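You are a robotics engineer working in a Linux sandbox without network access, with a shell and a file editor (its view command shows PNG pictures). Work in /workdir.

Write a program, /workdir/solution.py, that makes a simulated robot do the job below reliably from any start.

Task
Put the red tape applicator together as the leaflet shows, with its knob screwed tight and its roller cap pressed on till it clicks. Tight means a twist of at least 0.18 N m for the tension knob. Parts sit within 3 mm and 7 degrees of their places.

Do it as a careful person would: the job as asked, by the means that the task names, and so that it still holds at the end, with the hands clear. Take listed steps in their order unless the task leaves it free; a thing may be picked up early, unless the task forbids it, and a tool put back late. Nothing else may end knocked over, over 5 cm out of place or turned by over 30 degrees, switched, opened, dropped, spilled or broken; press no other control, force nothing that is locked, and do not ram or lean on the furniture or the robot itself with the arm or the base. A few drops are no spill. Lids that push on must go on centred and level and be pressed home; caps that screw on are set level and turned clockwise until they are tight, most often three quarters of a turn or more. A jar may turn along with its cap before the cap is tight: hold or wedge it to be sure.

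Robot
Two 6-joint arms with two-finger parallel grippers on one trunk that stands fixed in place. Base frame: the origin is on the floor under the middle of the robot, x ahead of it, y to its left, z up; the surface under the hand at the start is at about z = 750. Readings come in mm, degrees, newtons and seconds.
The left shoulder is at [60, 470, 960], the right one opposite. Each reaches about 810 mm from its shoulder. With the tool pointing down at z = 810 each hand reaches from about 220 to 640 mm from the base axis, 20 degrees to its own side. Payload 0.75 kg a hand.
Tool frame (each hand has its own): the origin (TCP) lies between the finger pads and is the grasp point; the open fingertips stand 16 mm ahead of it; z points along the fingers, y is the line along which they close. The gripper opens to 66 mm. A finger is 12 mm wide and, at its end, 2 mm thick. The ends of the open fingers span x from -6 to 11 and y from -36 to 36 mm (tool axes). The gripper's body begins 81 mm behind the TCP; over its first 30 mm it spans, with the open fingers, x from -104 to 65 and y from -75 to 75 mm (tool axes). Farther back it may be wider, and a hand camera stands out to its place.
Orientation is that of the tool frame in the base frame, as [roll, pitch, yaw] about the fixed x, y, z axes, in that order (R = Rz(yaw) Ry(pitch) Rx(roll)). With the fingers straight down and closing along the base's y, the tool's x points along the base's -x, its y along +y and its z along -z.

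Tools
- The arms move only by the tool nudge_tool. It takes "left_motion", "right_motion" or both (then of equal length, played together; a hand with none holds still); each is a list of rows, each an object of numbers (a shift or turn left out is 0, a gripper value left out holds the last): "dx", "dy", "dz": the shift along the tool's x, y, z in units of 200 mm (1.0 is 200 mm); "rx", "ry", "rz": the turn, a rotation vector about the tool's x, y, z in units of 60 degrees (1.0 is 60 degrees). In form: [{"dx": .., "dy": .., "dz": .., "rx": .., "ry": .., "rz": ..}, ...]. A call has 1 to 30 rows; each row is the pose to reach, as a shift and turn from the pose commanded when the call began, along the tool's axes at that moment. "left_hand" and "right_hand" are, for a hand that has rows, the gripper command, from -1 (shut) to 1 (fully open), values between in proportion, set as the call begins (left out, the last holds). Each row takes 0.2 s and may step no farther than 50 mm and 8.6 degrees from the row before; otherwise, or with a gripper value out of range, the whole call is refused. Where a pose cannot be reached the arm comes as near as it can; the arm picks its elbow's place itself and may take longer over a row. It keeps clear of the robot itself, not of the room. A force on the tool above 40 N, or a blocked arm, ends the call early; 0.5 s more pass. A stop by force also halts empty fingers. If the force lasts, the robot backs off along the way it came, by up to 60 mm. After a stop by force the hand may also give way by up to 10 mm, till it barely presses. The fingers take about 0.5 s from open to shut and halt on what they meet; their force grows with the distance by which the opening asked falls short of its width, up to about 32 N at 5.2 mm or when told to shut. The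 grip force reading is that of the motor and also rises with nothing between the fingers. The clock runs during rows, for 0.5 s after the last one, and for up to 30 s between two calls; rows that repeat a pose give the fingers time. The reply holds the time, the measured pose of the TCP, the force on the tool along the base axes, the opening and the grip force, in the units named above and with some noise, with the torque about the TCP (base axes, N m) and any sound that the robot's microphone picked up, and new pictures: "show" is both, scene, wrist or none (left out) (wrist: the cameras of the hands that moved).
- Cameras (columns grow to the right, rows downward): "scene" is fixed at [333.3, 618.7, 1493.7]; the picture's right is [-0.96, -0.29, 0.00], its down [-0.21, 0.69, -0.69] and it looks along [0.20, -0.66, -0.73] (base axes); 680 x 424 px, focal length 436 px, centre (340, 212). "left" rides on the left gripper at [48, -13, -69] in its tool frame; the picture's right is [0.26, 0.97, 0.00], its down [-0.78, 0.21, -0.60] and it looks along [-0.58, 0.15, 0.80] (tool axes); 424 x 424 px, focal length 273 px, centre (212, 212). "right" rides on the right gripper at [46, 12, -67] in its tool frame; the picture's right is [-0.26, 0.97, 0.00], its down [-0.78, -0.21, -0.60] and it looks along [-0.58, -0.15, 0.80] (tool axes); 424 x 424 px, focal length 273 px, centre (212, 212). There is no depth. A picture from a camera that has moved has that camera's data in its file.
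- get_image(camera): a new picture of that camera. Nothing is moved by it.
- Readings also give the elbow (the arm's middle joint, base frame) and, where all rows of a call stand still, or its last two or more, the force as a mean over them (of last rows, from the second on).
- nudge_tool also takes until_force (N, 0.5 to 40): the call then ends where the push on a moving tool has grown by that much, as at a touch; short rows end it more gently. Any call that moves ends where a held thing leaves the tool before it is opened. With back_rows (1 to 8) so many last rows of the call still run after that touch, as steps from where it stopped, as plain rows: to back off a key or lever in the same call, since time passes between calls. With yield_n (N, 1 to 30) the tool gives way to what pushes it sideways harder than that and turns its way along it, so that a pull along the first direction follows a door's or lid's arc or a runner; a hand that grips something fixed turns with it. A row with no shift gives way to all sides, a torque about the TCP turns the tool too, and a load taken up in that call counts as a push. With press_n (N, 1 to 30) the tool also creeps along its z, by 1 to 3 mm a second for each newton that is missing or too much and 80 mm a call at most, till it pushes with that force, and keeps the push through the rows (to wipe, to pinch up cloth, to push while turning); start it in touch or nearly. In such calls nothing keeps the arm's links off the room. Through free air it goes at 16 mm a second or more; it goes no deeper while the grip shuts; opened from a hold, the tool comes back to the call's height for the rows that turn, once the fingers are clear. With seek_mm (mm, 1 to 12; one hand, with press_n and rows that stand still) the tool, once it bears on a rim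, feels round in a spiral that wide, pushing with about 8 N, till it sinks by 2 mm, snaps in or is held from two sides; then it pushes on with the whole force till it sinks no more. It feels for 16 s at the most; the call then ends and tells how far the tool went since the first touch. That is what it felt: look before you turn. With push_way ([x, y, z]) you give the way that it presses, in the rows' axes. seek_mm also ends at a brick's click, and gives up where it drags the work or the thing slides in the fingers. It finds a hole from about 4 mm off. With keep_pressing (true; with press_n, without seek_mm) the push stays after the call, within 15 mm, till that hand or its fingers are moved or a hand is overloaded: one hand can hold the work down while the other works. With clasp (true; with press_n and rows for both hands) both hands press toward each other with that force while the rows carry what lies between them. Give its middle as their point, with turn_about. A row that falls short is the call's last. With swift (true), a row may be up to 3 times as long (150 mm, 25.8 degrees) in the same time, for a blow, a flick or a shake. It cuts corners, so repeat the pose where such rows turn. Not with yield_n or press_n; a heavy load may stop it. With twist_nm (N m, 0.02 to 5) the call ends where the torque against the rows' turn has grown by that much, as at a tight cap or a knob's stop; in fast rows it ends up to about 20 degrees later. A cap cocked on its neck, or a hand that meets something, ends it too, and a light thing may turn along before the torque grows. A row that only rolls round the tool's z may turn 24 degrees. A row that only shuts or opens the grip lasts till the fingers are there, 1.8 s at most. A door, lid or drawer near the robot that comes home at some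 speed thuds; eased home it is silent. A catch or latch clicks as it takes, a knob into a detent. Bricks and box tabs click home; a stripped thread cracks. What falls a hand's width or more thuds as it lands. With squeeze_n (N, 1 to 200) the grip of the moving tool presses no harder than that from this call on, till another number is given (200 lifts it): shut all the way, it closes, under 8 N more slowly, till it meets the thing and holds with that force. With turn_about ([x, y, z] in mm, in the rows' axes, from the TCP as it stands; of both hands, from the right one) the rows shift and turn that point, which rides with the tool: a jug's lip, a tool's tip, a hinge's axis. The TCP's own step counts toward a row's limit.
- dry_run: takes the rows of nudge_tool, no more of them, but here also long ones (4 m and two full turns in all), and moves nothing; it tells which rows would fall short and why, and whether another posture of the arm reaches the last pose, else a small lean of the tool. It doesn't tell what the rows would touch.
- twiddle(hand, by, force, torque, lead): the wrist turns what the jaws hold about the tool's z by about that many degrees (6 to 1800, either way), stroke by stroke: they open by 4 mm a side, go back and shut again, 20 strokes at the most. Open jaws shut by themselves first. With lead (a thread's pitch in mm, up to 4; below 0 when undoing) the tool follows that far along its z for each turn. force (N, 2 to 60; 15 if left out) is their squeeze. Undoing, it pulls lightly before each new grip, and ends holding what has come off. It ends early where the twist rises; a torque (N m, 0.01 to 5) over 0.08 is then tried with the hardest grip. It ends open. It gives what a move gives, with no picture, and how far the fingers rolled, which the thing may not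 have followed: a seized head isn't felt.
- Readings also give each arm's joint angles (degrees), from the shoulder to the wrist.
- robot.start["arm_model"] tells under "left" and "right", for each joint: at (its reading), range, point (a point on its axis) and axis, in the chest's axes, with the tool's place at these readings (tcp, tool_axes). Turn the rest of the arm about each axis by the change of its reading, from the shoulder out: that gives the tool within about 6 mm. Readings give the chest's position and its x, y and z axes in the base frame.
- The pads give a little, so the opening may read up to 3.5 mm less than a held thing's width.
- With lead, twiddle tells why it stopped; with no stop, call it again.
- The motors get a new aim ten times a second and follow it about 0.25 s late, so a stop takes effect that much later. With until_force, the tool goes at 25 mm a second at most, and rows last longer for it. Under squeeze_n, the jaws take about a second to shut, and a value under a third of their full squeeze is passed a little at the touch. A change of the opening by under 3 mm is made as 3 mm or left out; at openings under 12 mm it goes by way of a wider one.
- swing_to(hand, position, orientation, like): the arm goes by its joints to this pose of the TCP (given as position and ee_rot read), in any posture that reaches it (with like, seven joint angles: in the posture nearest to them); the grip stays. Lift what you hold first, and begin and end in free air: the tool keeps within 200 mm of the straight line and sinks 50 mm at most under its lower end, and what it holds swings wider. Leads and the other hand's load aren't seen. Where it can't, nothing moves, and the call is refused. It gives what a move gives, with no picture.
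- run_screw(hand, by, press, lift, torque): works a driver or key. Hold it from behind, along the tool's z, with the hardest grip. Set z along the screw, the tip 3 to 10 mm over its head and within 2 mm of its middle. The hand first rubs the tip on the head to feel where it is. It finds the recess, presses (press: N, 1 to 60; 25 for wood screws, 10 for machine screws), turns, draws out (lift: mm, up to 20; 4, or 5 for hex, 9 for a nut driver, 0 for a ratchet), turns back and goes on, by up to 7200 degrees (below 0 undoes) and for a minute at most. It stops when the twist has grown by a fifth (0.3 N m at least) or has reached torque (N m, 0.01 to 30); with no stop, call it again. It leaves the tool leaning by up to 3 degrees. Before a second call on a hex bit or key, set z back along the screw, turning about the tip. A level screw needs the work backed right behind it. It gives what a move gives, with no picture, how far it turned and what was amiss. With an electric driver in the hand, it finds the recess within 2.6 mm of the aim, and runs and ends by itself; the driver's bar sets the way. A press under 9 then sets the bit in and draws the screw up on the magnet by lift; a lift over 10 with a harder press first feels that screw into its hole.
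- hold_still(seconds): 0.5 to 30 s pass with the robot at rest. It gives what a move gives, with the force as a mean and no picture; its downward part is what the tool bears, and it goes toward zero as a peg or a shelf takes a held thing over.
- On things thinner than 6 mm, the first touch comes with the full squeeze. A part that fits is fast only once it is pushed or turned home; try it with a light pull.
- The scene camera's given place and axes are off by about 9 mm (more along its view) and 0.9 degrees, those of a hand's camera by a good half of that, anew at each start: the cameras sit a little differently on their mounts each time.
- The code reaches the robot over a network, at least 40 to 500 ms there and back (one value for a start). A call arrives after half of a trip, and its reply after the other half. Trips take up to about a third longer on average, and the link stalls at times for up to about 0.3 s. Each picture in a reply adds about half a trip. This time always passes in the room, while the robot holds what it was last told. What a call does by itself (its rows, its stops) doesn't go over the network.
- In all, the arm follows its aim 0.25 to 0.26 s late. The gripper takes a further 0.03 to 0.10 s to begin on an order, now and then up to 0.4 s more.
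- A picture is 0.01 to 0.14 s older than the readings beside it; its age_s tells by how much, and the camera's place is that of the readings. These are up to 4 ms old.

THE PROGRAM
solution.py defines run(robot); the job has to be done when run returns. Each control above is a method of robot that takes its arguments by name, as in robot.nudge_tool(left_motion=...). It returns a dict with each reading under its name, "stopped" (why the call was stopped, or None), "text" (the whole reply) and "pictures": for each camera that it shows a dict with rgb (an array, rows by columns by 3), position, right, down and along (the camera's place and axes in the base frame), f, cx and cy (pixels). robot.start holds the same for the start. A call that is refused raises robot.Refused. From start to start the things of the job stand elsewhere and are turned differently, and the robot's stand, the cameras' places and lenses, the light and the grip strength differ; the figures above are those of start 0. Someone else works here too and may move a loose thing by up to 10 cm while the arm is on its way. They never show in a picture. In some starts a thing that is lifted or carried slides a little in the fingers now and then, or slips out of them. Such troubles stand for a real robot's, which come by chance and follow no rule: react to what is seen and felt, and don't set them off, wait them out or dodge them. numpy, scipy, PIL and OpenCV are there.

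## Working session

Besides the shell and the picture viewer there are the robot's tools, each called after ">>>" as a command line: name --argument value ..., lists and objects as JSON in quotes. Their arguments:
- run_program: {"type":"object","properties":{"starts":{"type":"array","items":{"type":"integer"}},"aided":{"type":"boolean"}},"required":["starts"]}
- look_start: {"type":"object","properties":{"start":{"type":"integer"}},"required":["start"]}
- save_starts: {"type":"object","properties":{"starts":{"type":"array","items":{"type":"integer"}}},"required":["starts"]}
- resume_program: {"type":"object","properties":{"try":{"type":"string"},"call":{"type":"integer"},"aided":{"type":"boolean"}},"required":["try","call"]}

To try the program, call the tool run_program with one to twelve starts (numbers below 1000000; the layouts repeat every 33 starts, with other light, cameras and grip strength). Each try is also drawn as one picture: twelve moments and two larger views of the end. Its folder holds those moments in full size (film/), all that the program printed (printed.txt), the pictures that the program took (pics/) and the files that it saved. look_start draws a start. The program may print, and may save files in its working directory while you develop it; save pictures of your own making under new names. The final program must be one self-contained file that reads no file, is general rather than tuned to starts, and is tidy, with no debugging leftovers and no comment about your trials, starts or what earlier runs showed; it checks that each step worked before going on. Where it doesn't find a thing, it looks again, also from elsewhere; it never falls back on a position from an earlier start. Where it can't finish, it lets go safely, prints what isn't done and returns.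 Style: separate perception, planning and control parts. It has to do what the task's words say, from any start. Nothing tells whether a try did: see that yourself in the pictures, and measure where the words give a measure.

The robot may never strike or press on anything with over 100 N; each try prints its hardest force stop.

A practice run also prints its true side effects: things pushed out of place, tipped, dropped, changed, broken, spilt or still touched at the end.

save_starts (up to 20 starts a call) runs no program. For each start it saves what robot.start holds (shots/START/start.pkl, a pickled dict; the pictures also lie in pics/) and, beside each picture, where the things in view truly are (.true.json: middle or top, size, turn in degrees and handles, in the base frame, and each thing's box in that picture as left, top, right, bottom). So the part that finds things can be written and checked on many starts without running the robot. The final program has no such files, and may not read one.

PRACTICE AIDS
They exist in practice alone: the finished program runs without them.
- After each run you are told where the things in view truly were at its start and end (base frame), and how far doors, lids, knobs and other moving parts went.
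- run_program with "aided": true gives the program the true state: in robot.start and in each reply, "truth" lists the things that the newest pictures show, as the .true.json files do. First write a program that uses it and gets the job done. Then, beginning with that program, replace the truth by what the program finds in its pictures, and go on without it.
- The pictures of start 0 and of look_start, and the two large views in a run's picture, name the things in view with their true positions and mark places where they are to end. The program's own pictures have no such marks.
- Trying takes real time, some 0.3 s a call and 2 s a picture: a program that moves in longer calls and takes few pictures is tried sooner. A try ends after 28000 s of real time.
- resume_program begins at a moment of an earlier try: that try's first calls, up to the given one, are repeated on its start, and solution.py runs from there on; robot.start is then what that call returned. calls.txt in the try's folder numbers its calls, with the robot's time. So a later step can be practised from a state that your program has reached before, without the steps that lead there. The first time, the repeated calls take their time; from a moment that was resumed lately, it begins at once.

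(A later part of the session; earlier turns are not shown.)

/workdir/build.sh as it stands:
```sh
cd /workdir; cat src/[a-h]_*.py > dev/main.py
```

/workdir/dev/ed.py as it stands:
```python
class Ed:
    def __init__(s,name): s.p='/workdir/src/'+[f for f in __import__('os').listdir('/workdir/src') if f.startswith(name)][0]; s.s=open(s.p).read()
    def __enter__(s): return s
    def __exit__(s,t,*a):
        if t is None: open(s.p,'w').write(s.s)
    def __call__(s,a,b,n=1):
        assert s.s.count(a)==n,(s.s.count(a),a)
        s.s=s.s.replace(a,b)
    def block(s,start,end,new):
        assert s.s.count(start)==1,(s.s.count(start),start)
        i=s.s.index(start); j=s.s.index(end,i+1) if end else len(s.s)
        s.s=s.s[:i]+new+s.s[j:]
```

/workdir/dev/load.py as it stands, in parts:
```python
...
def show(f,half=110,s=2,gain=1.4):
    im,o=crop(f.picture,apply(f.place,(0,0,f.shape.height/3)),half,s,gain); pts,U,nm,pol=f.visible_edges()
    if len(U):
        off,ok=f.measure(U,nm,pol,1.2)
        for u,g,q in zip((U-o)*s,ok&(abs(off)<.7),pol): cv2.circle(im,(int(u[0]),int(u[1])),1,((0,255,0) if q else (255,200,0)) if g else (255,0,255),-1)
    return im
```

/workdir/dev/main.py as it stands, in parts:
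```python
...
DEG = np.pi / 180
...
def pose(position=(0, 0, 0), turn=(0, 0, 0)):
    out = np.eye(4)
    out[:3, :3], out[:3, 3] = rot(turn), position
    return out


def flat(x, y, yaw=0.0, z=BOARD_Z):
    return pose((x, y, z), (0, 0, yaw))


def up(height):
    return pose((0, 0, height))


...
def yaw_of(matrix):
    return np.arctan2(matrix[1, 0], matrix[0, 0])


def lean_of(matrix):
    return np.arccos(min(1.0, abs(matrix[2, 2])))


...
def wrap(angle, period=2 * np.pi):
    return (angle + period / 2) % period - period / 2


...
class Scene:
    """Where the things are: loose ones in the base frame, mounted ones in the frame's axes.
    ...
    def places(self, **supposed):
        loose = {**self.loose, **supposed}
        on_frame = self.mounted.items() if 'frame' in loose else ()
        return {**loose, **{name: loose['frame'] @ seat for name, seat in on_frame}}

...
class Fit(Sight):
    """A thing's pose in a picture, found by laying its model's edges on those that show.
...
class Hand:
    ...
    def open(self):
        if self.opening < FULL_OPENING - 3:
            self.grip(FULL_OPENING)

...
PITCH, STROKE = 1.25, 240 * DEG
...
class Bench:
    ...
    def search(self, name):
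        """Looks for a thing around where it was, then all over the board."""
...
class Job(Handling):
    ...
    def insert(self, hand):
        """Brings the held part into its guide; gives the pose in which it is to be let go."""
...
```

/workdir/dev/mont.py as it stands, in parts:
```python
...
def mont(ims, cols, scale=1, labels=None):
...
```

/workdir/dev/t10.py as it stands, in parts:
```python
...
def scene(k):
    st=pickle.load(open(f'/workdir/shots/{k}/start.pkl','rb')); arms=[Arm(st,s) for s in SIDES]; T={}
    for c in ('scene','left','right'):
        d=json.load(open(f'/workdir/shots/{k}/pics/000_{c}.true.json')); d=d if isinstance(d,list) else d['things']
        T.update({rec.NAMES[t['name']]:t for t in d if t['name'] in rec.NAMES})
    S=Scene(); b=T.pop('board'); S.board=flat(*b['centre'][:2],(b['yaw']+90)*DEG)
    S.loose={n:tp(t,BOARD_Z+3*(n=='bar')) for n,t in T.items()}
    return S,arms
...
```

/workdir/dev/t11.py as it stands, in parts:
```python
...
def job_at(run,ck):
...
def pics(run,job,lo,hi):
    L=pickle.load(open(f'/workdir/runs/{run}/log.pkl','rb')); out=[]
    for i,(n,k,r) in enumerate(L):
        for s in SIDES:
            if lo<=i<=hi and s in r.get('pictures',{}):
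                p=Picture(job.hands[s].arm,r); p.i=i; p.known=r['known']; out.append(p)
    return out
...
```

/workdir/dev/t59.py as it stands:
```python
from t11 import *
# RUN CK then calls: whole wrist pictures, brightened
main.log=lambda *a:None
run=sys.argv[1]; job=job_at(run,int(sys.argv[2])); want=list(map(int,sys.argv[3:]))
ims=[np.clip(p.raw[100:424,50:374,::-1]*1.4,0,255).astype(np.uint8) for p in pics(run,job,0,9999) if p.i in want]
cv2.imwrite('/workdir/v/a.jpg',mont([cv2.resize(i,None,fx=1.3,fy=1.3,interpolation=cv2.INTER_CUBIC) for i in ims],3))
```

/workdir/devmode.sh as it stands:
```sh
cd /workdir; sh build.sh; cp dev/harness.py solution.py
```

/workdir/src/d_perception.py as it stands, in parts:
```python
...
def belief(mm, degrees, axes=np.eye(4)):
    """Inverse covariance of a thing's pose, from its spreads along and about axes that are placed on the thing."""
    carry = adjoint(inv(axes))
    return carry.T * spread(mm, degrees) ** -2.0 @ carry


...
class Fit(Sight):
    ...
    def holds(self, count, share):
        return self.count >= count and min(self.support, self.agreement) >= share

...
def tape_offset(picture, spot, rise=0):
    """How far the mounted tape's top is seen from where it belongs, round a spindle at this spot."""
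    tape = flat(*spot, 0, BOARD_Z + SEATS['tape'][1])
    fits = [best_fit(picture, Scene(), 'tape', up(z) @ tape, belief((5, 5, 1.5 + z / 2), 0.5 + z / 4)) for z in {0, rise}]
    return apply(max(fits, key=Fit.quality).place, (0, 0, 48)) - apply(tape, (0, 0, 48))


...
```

```bash
cd /workdir/dev && cat > t70.py <<'EOF'
from t11 import *
main.log=lambda *a:None
np.set_printoptions(precision=1,suppress=True)
ims=[]
for run,ck,calls in (('049_start78',324,(316,324)),('049_start83',363,(353,363))):
    job=job_at(run,ck)
    for p in pics(run,job,0,9999):
        if p.i in calls:
            knob=up(max(0,6-job.knob_turns)*PITCH)@job.scene.places()['knob']
            off=tape_offset(p,knob[:2,3])
            near = pose(off) @ knob
            t=time.time()
            for coarse in ((5,4,3),(8,6,5,4,3)):
              fs=[Fit(p, Scene(), 'knob', near @ flat(0, 0, yaw * DEG, 0), belief((1, 1, 2), (0.5, 0.5, 6)), coarse, False) for yaw in range(-15,15,5)]
              print(run,p.i,[(round(wrap(yaw_of(g.place)-yaw_of(knob),30*DEG)/DEG),round(g.support,2),round(g.agreement,2)) for g in fs],round(time.time()-t,2))
            g=max(fs,key=Fit.quality); print((g.place-near)[:3,3],lean_of(g.place)/DEG); ims.append(show(g,70,4))
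cv2.imwrite('/workdir/v/a.jpg',mont(ims,2))
EOF
OMP_NUM_THREADS=1 python3 t70.py
```

```text
049_start78 316 [(-11, np.float64(0.34), np.float64(0.29)), (-7, np.float64(0.45), np.float64(0.42)), (-3, np.float64(0.35), np.float64(0.26)), (1, np.float64(0.38), np.float64(0.29)), (5, np.float64(0.34), np.float64(0.26)), (11, np.float64(0.3), np.float64(0.3))] 0.08
049_start78 316 [(-12, np.float64(0.39), np.float64(0.41)), (-1, np.float64(0.88), np.float64(0.79)), (-1, np.float64(0.89), np.float64(0.81)), (-1, np.float64(0.91), np.float64(0.82)), (0, np.float64(0.89), np.float64(0.8)), (9, np.float64(0.47), np.float64(0.47))] 0.19
[0.  1.5 1.1] 0.3160229900550815
049_start78 324 [(-13, np.float64(0.34), np.float64(0.35)), (-6, np.float64(0.48), np.float64(0.5)), (-1, np.float64(0.89), np.float64(0.78)), (1, np.float64(0.54), np.float64(0.47)), (4, np.float64(0.54), np.float64(0.54)), (9, np.float64(0.43), np.float64(0.45))] 0.07
049_start78 324 [(-11, np.float64(0.41), np.float64(0.44)), (-2, np.float64(0.86), np.float64(0.75)), (-1, np.float64(0.86), np.float64(0.76)), (-1, np.float64(0.88), np.float64(0.77)), (0, np.float64(0.87), np.float64(0.76)), (4, np.float64(0.57), np.float64(0.57))] 0.17
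[0.1 1.5 0.2] 0.2780622375743661
049_start83 353 [(-13, np.float64(0.67), np.float64(0.61)), (-11, np.float64(0.64), np.float64(0.61)), (-8, np.float64(0.47), np.float64(0.49)), (-1, np.float64(0.4), np.float64(0.42)), (6, np.float64(0.38), np.float64(0.4)), (-14, np.float64(0.59), np.float64(0.58))] 0.07
049_start83 353 [(-13, np.float64(0.64), np.float64(0.58)), (-11, np.float64(0.64), np.float64(0.62)), (-8, np.float64(0.51), np.float64(0.51)), (-5, np.float64(0.38), np.float64(0.38)), (2, np.float64(0.29), np.float64(0.35)), (-14, np.float64(0.6), np.float64(0.59))] 0.16
[-0.7 -0.6  0.6] 0.5778970888003969
049_start83 363 [(-14, np.float64(0.38), np.float64(0.4)), (-4, np.float64(0.51), np.float64(0.46)), (0, np.float64(0.61), np.float64(0.56)), (1, np.float64(0.59), np.float64(0.55)), (3, np.float64(0.58), np.float64(0.56)), (8, np.float64(0.43), np.float64(0.45))] 0.07
049_start83 363 [(-13, np.float64(0.36), np.float64(0.39)), (-8, np.float64(0.4), np.float64(0.39)), (0, np.float64(0.65), np.float64(0.58)), (1, np.float64(0.61), np.float64(0.56)), (2, np.float64(0.6), np.float64(0.56)), (4, np.float64(0.5), np.float64(0.5))] 0.16
[-0.6 -0.7  0.3] 0.44183981175461584
```

View /workdir/v/a.jpg

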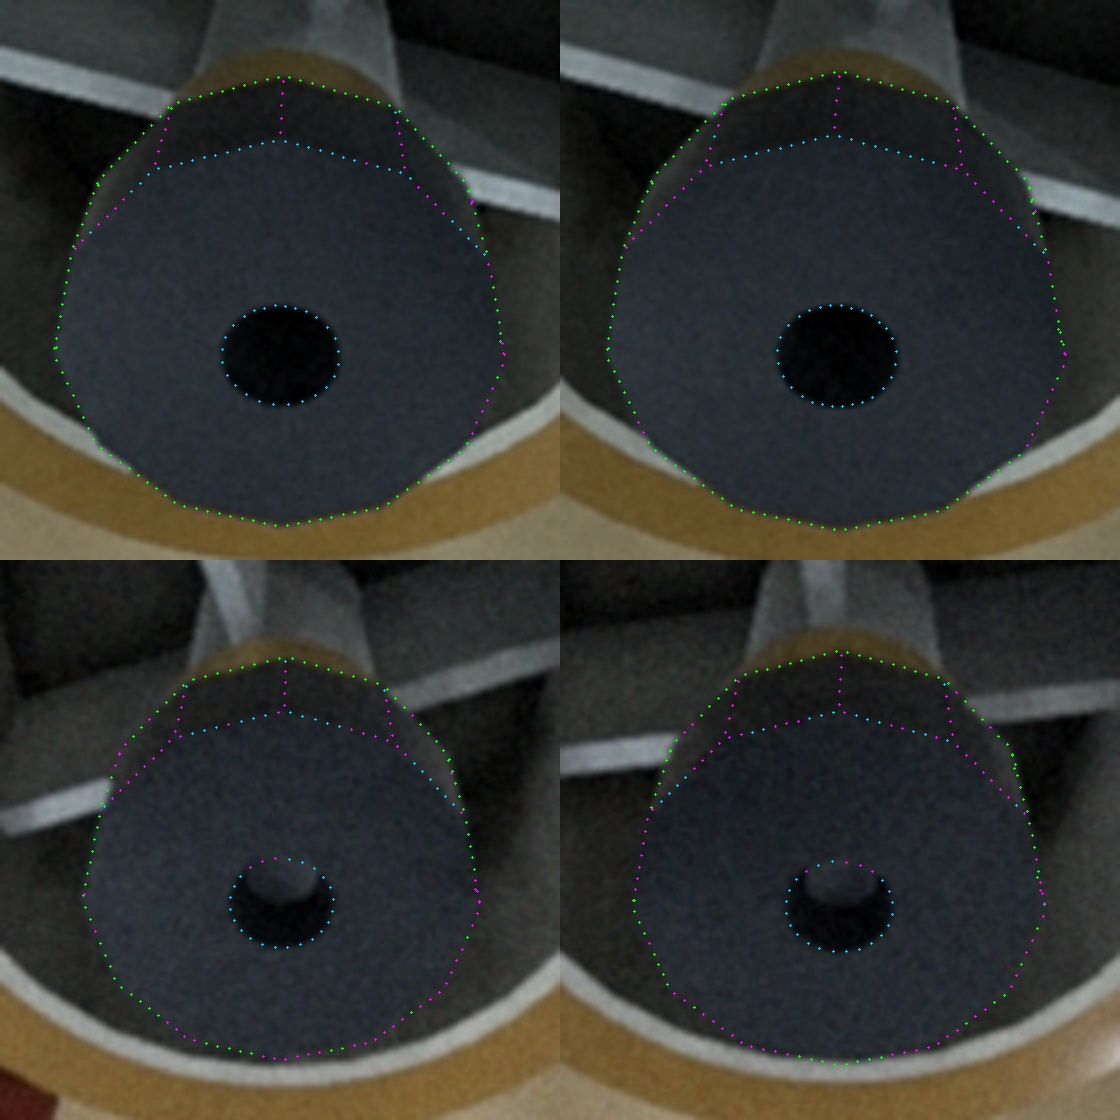

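```bash
cd /workdir/dev && cat > /tmp/e.py <<'EOF'
import sys; sys.path.insert(0,'/workdir/dev')
from ed import Ed
with Ed('d') as r:
    r("""        fit = max((Fit(picture, Scene(), 'knob', near @ flat(0, 0, yaw * DEG, 0), prior, (5, 4, 3), False)
                   for yaw in (0, 10, -10)), key=Fit.quality)
        if fit.holds(30, 0.55):""","""        fit = max((Fit(picture, Scene(), 'knob', near @ flat(0, 0, yaw * DEG, 0), prior, (8, 6, 5, 4, 3), False)
                   for yaw in range(-15, 15, 5)), key=Fit.quality)
        if fit.holds(30, 0.46):""")
EOF
python3 /tmp/e.py; cd ..; sh devmode.sh; grep -v settle runs/049_start84/out.txt | grep -n "search\|SETBACK\|feel\|guide\|MOUNT" | cut -c1-170 | head -70
```

```text
10:45 MOUNT ring
26:94   search frame [320.3 -39.6 758.0] None T[324 -40 758 y-120 t0]
27:96   search frame [322.0 -68.0 758.0] (frame [320.7 -39.8 757.3] -119.87 None) T[324 -40 758 y-120 t0]
42:129    guide [-0.1 0.3 0.3]
44:132    feel 0 (0.95 -0.11 -6.72) (1.40 -1.20 3.30)
48:145   search frame [321.5 -39.2 758.0] None T[324 -41 758 y-120 t0]
49:147   search frame [322.0 -68.0 758.0] (frame [321.7 -41.0 758.0] -119.87 None) T[324 -41 758 y-120 t0]
53:150 MOUNT hub
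64:167    guide [0.5 0.0 -0.4]
66:174    feel 0 (0.42 0.10 -5.48) (-0.80 2.50 2.30)
72:182 MOUNT tape
83:202    guide None
85:206    feel 0 (0.61 -0.28 -7.55) (0.00 1.60 2.30)
91:215 MOUNT collar
102:235    guide [0.2 -0.0 -0.5]
104:238    feel 0 (0.07 -0.26 -7.73) (-0.10 3.00 3.50)
109:245 MOUNT knob
125:273    guide [0.3 -0.6 -0.5]
127:279    feel 0 (-1.01 1.19 -1.91) (3.20 -3.50 10.20)
130:282    guide [0.5 0.6 -0.2]
132:287    feel 0 (-0.97 1.15 -0.51) (3.00 -4.30 11.80)
135:290    guide [0.4 0.1 0.1]
137:298    feel 0 (2.02 -1.27 0.32) (5.20 -8.40 12.10)
140:301    guide [0.1 0.2 -0.0]
142:307    feel 0 (1.77 -0.13 0.50) (3.90 -5.40 10.20)
145:310    guide [0.3 0.1 0.1]
147:316    feel 0 (1.32 -0.63 0.52) (0.90 -1.00 9.70)
150:319    guide [0.2 -0.1 -0.1]
152:322    feel 0 (0.86 -0.08 0.55) (-6.00 12.60 6.30)
155:325    guide [-0.0 0.4 -0.1]
157:328    feel 0 (1.16 0.70 -3.17) (3.90 -6.00 8.20)
191:438 MOUNT roller
202:455    guide [-0.1 0.3 0.3]
204:458    feel 0 (0.68 -0.17 -8.01) (0.00 2.10 3.30)
210:466 MOUNT cap
221:483    guide [-0.1 -0.1 0.5]
223:487    feel 0 (-0.21 0.12 -6.09) (0.60 1.10 3.70)
230:495 MOUNT bar
241:514    guide [0.0 -0.5 0.0]
242:519    feel 0 (0.04 0.26 -7.92) (-0.20 0.80 3.30)
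247:526 MOUNT grip
258:544    guide [-0.2 -0.3 -0.2]
260:549    feel 0 (0.29 0.41 -6.80) (1.10 2.30 2.90)
```

```bash
cd /workdir; awk '$1>=245 && $1<=345' runs/049_start84/out.txt | cut -c1-170 | grep -v brace; cd dev; OMP_NUM_THREADS=1 python3 t59.py 049_start84 245 94 145 273 279 282 322
```

```text
245   seen frame ([322.3 -42.4 757.7] -119.71 269 0.95 0.91) T[325 -43 758 y-120 t0]
245   after [0.8 -0.2 0.1 0.9 -0.7 1.3] 91 0.89 0.92 T[328 -16 822 y-95 t0] T[325 -43 758 y-120 t0]
245 ck run
245 MOUNT knob
245  take knob left tilt 0.00 price 0.57 [360.5 99.1 758.0]
248   seen knob ([361.2 99.0 757.4] -60.68 134 0.90 0.87) T[364 98 758 y29 t0]
251    settle [0.0 -0.5 -0.7]
252   glance knob [-0.1 -0.2 -0.5] 158 0.97 0.93
253    settle [0.5 -0.7 0.3]
254   gripped [-0.5 0.6 -0.6] 30.00
256   in hand [-0.3 -0.4 0.2] [-0.0 0.1 0.1] 135 0.98 0.85 30.00
260   seen frame ([322.6 -42.9 758.2] -119.73 313 0.81 0.86) T[325 -43 758 y-120 t0]
264    settle [0.4 0.1 -1.0]
267 ck put_on
270   in hand [0.1 0.1 0.1] [0.1 -0.0 -0.1] 135 0.96 0.83 29.70
270   seen frame ([324.8 -37.1 757.9] -118.53 57 0.89 0.89) T[327 -38 758 y-119 t0]
273   in hand [0.0 0.1 0.2] [0.1 0.0 -0.1] 136 0.91 0.82 29.70
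273   glance frame [0.5 -0.7 -0.4] 105 0.87 0.91
273    guide [0.3 -0.6 -0.5]
274    settle [0.1 -1.4 1.3]
275    settle [-1.2 1.0 -1.5]
276    settle [-0.4 0.9 -0.6]
277    settle [0.1 -0.5 -0.4]
279   in hand [-0.1 -0.2 0.2] [0.3 -0.1 0.3] 136 0.54 0.57 29.70
279    feel 0 (-1.01 1.19 -1.91) (3.20 -3.50 10.20)
282   in hand [0.0 0.0 1.2] [-0.5 0.1 1.4] 135 0.94 0.87 29.70
282   glance frame [0.7 0.7 -0.2] 104 0.94 0.96
282    guide [0.5 0.6 -0.2]
283    settle [0.7 0.7 0.7]
284    settle [0.6 -0.5 0.2]
285    settle [-0.1 0.3 -1.2]
287   in hand [-0.1 -0.2 0.0] [0.4 -0.2 0.1] 136 0.62 0.47 29.70
287    feel 0 (-0.97 1.15 -0.51) (3.00 -4.30 11.80)
290   in hand [0.1 -0.3 0.9] [-0.7 0.2 2.7] 134 0.97 0.85 29.70
290   glance frame [0.5 0.2 0.1] 106 0.94 0.96
290    guide [0.4 0.1 0.1]
291    settle [-0.5 -0.4 -0.6]
292    settle [2.1 -1.9 1.9]
293    settle [-0.6 1.9 -2.0]
294    settle [0.8 -1.8 2.8]
295    settle [-0.3 1.1 -2.0]
298   in hand [-0.0 0.0 0.1] [0.0 0.0 0.0] 134 0.92 0.81 29.70
298    feel 0 (2.02 -1.27 0.32) (5.20 -8.40 12.10)
301   in hand [-0.0 0.0 0.0] [-0.0 0.0 0.0] 134 0.94 0.84 29.70
301   glance frame [0.2 0.3 -0.1] 115 0.93 0.92
301    guide [0.1 0.2 -0.0]
302    settle [-0.1 0.8 -0.3]
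303    settle [-0.7 0.7 -0.3]
304    settle [1.0 -1.0 2.2]
305    settle [-0.5 -0.4 -0.7]
307   in hand [0.0 0.1 0.1] [0.0 -0.0 -0.0] 134 0.94 0.85 29.70
307    feel 0 (1.77 -0.13 0.50) (3.90 -5.40 10.20)
310   in hand [-0.0 0.0 -0.0] [0.0 0.0 -0.0] 134 0.98 0.86 29.70
310   glance frame [0.4 0.2 0.0] 114 0.88 0.88
310    guide [0.3 0.1 0.1]
311    settle [0.5 -2.7 1.6]
312    settle [-1.0 1.7 -2.3]
313    settle [-1.4 1.4 -1.2]
314    settle [-0.7 0.3 -0.3]
316   in hand [0.0 0.0 0.1] [-0.0 -0.0 0.0] 134 0.94 0.84 29.70
316    feel 0 (1.32 -0.63 0.52) (0.90 -1.00 9.70)
319   in hand [-0.0 0.0 0.0] [-0.0 0.0 0.0] 134 0.94 0.84 29.70
319   glance frame [0.3 0.0 -0.1] 115 0.88 0.89
319    guide [0.2 -0.1 -0.1]
320    settle [-0.5 0.2 -0.4]
322   in hand [-0.0 -0.0 0.0] [0.0 -0.0 -0.0] 134 0.92 0.84 29.70
322    feel 0 (0.86 -0.08 0.55) (-6.00 12.60 6.30)
325   in hand [0.0 0.0 0.0] [-0.0 0.0 0.0] 134 0.94 0.84 29.70
325   glance frame [0.1 0.4 -0.1] 112 0.95 0.95
325    guide [-0.0 0.4 -0.1]
326    settle [-0.1 -0.2 -1.6]
328   in hand [-0.0 -0.1 0.1] [0.0 0.0 -0.0] 134 0.82 0.78 29.70
328    feel 0 (1.16 0.70 -3.17) (3.90 -6.00 8.20)
330    turn 0 -133.70 0.16 [329.4 -8.1 836.6] 29.70 (0.90 -4.70 -4.80)
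334    knob [0.1 0.1 -0.3] 0.61 0.94 0.87 T[331 -8 837 y-128 t0] T[329 -36 758 y-118 t0]
335    settle [0.3 1.1 2.0]
336    settle [0.8 -0.9 -0.6]
337    settle [-0.4 0.4 -2.5]
341    turn 0.44 -105.93 0.14 [329.9 -8.1 835.3] 31.10 (7.20 -13.30 -0.20)
345    knob [0.9 -0.1 -0.0] 0.92 0.92 0.85 T[332 -8 836 y-7 t0] T[330 -36 758 y-119 t0]
```

View /workdir/v/a.jpg

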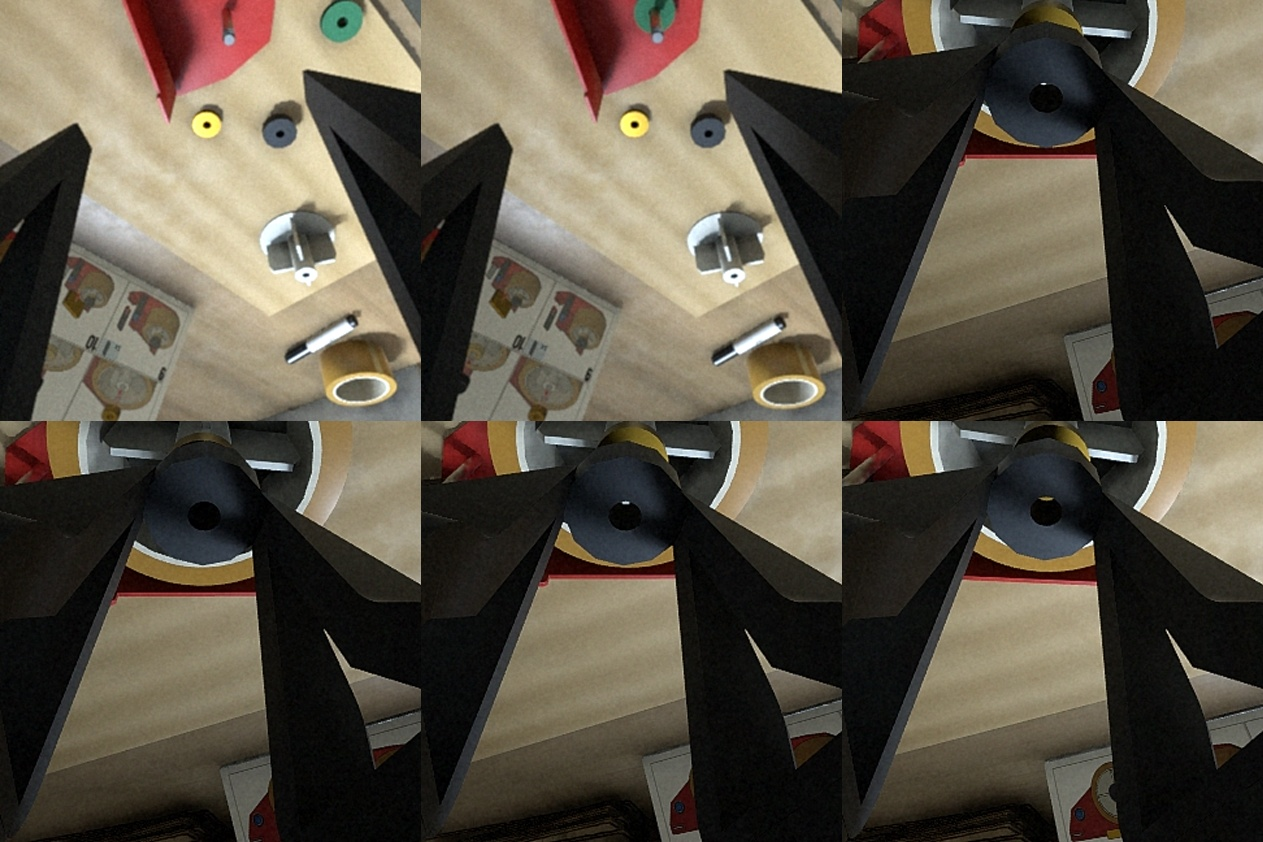

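```bash
cd /workdir; python3 - <<'EOF'
import glob,re
from collections import defaultdict
D=defaultdict(list)
for f in sorted(glob.glob('runs/0[34]*/out.txt')):
    cur=None; seq=[]
    for l in open(f):
        m=re.match(r'\d+ MOUNT (\w+)',l)
        if m:
            if seq: D[cur].append((f.split('/')[1],seq))
            cur=m.group(1); seq=[]
        m=re.search(r'feel 0 \((\S+) (\S+) (\S+)\)',l)
        if m: seq.append(float(m.group(3)))
    if seq: D[cur].append((f.split('/')[1],seq))
for k,v in D.items():
    if k is None: continue
    print(k,len(v),'single:',sorted(round(s[0],1) for r,s in v if len(s)==1)[::max(1,len(v)//12)],max([s[0] for r,s in v if len(s)==1]))
    print('   multi:',[(r[:3]+'_'+r[9:],[round(x,1) for x in s]) for r,s in v if len(s)>1 and r>='04'])
EOF
```

```text
ring 30 single: [-10.1, -9.3, -8.8, -8.8, -8.4, -8.0, -7.9, -7.9, -7.8, -7.7, -7.5, -7.1, -7.0, -6.7, -6.3] -5.95
   multi: []
hub 32 single: [-10.3, -9.2, -9.1, -8.9, -8.5, -8.1, -8.0, -7.7, -7.6, -7.4, -7.2, -7.2, -7.0, -6.8, -5.1] -4.51
   multi: [('046_74', [0.2, 0.8, -6.6]), ('046_75', [0.3, -6.8])]
tape 30 single: [-10.4, -9.3, -8.9, -8.8, -8.4, -8.2, -8.0, -7.7, -7.5, -7.5, -7.4, -7.0, -6.8, -6.6, -6.2] -5.25
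   multi: []
collar 30 single: [-10.6, -9.6, -9.4, -8.6, -8.4, -8.2, -8.1, -7.9, -7.7, -7.6, -7.5, -7.2, -7.1, -6.6, -5.6] -5.57
   multi: [('046_68', [-6.7, -7.0])]
knob 32 single: [-4.1, -4.0, -3.9, -3.9, -3.8, -3.7, -3.7, -3.5, -3.5, -3.5, -3.3, -3.0] -2.99
   multi: [('046_68', [-2.0, -2.9]), ('046_76', [0.1, 0.3, 0.5, -2.9]), ('049_81', [-0.3, -3.6]), ('049_84', [-1.9, -0.5, 0.3, 0.5, 0.5, 0.6, -3.2]), ('049_89', [-0.1, -3.7])]
roller 31 single: [-9.7, -9.1, -8.6, -8.5, -8.2, -8.0, -8.0, -7.9, -7.8, -7.7, -7.6, -7.4, -7.1, -6.8, -6.5, -6.1] -6.14
   multi: []
cap 30 single: [-6.9, -6.8, -6.6, -6.3, -6.2, -6.1, -6.0, -5.8, -5.7, -5.5, -5.4, -5.1, -5.0, -4.5] -3.3
   multi: [('046_73', [0.9, -6.2])]
bar 30 single: [-10.7, -8.9, -8.5, -8.3, -8.0, -7.9, -7.8, -7.5, -7.4, -7.2, -7.1, -6.5, -5.3, -4.6] -4.42
   multi: [('046_73', [0.2, 0.1, -6.4]), ('049_79', [-0.3, -8.7])]
grip 31 single: [-12.8, -9.9, -9.1, -9.0, -8.9, -8.6, -8.2, -7.8, -7.7, -7.5, -7.3, -7.0, -6.8, -6.7, -5.5] -5.51
   multi: [('042_29', [1.0, 1.4, 1.4, 1.5, 1.4, 1.4, 4.3, 6.4, 1.1, 1.1]), ('042_29', [1.2, 1.0, 1.1, 1.1, 1.0, 1.1, 1.1, 4.7, 0.8, 0.6])]
```

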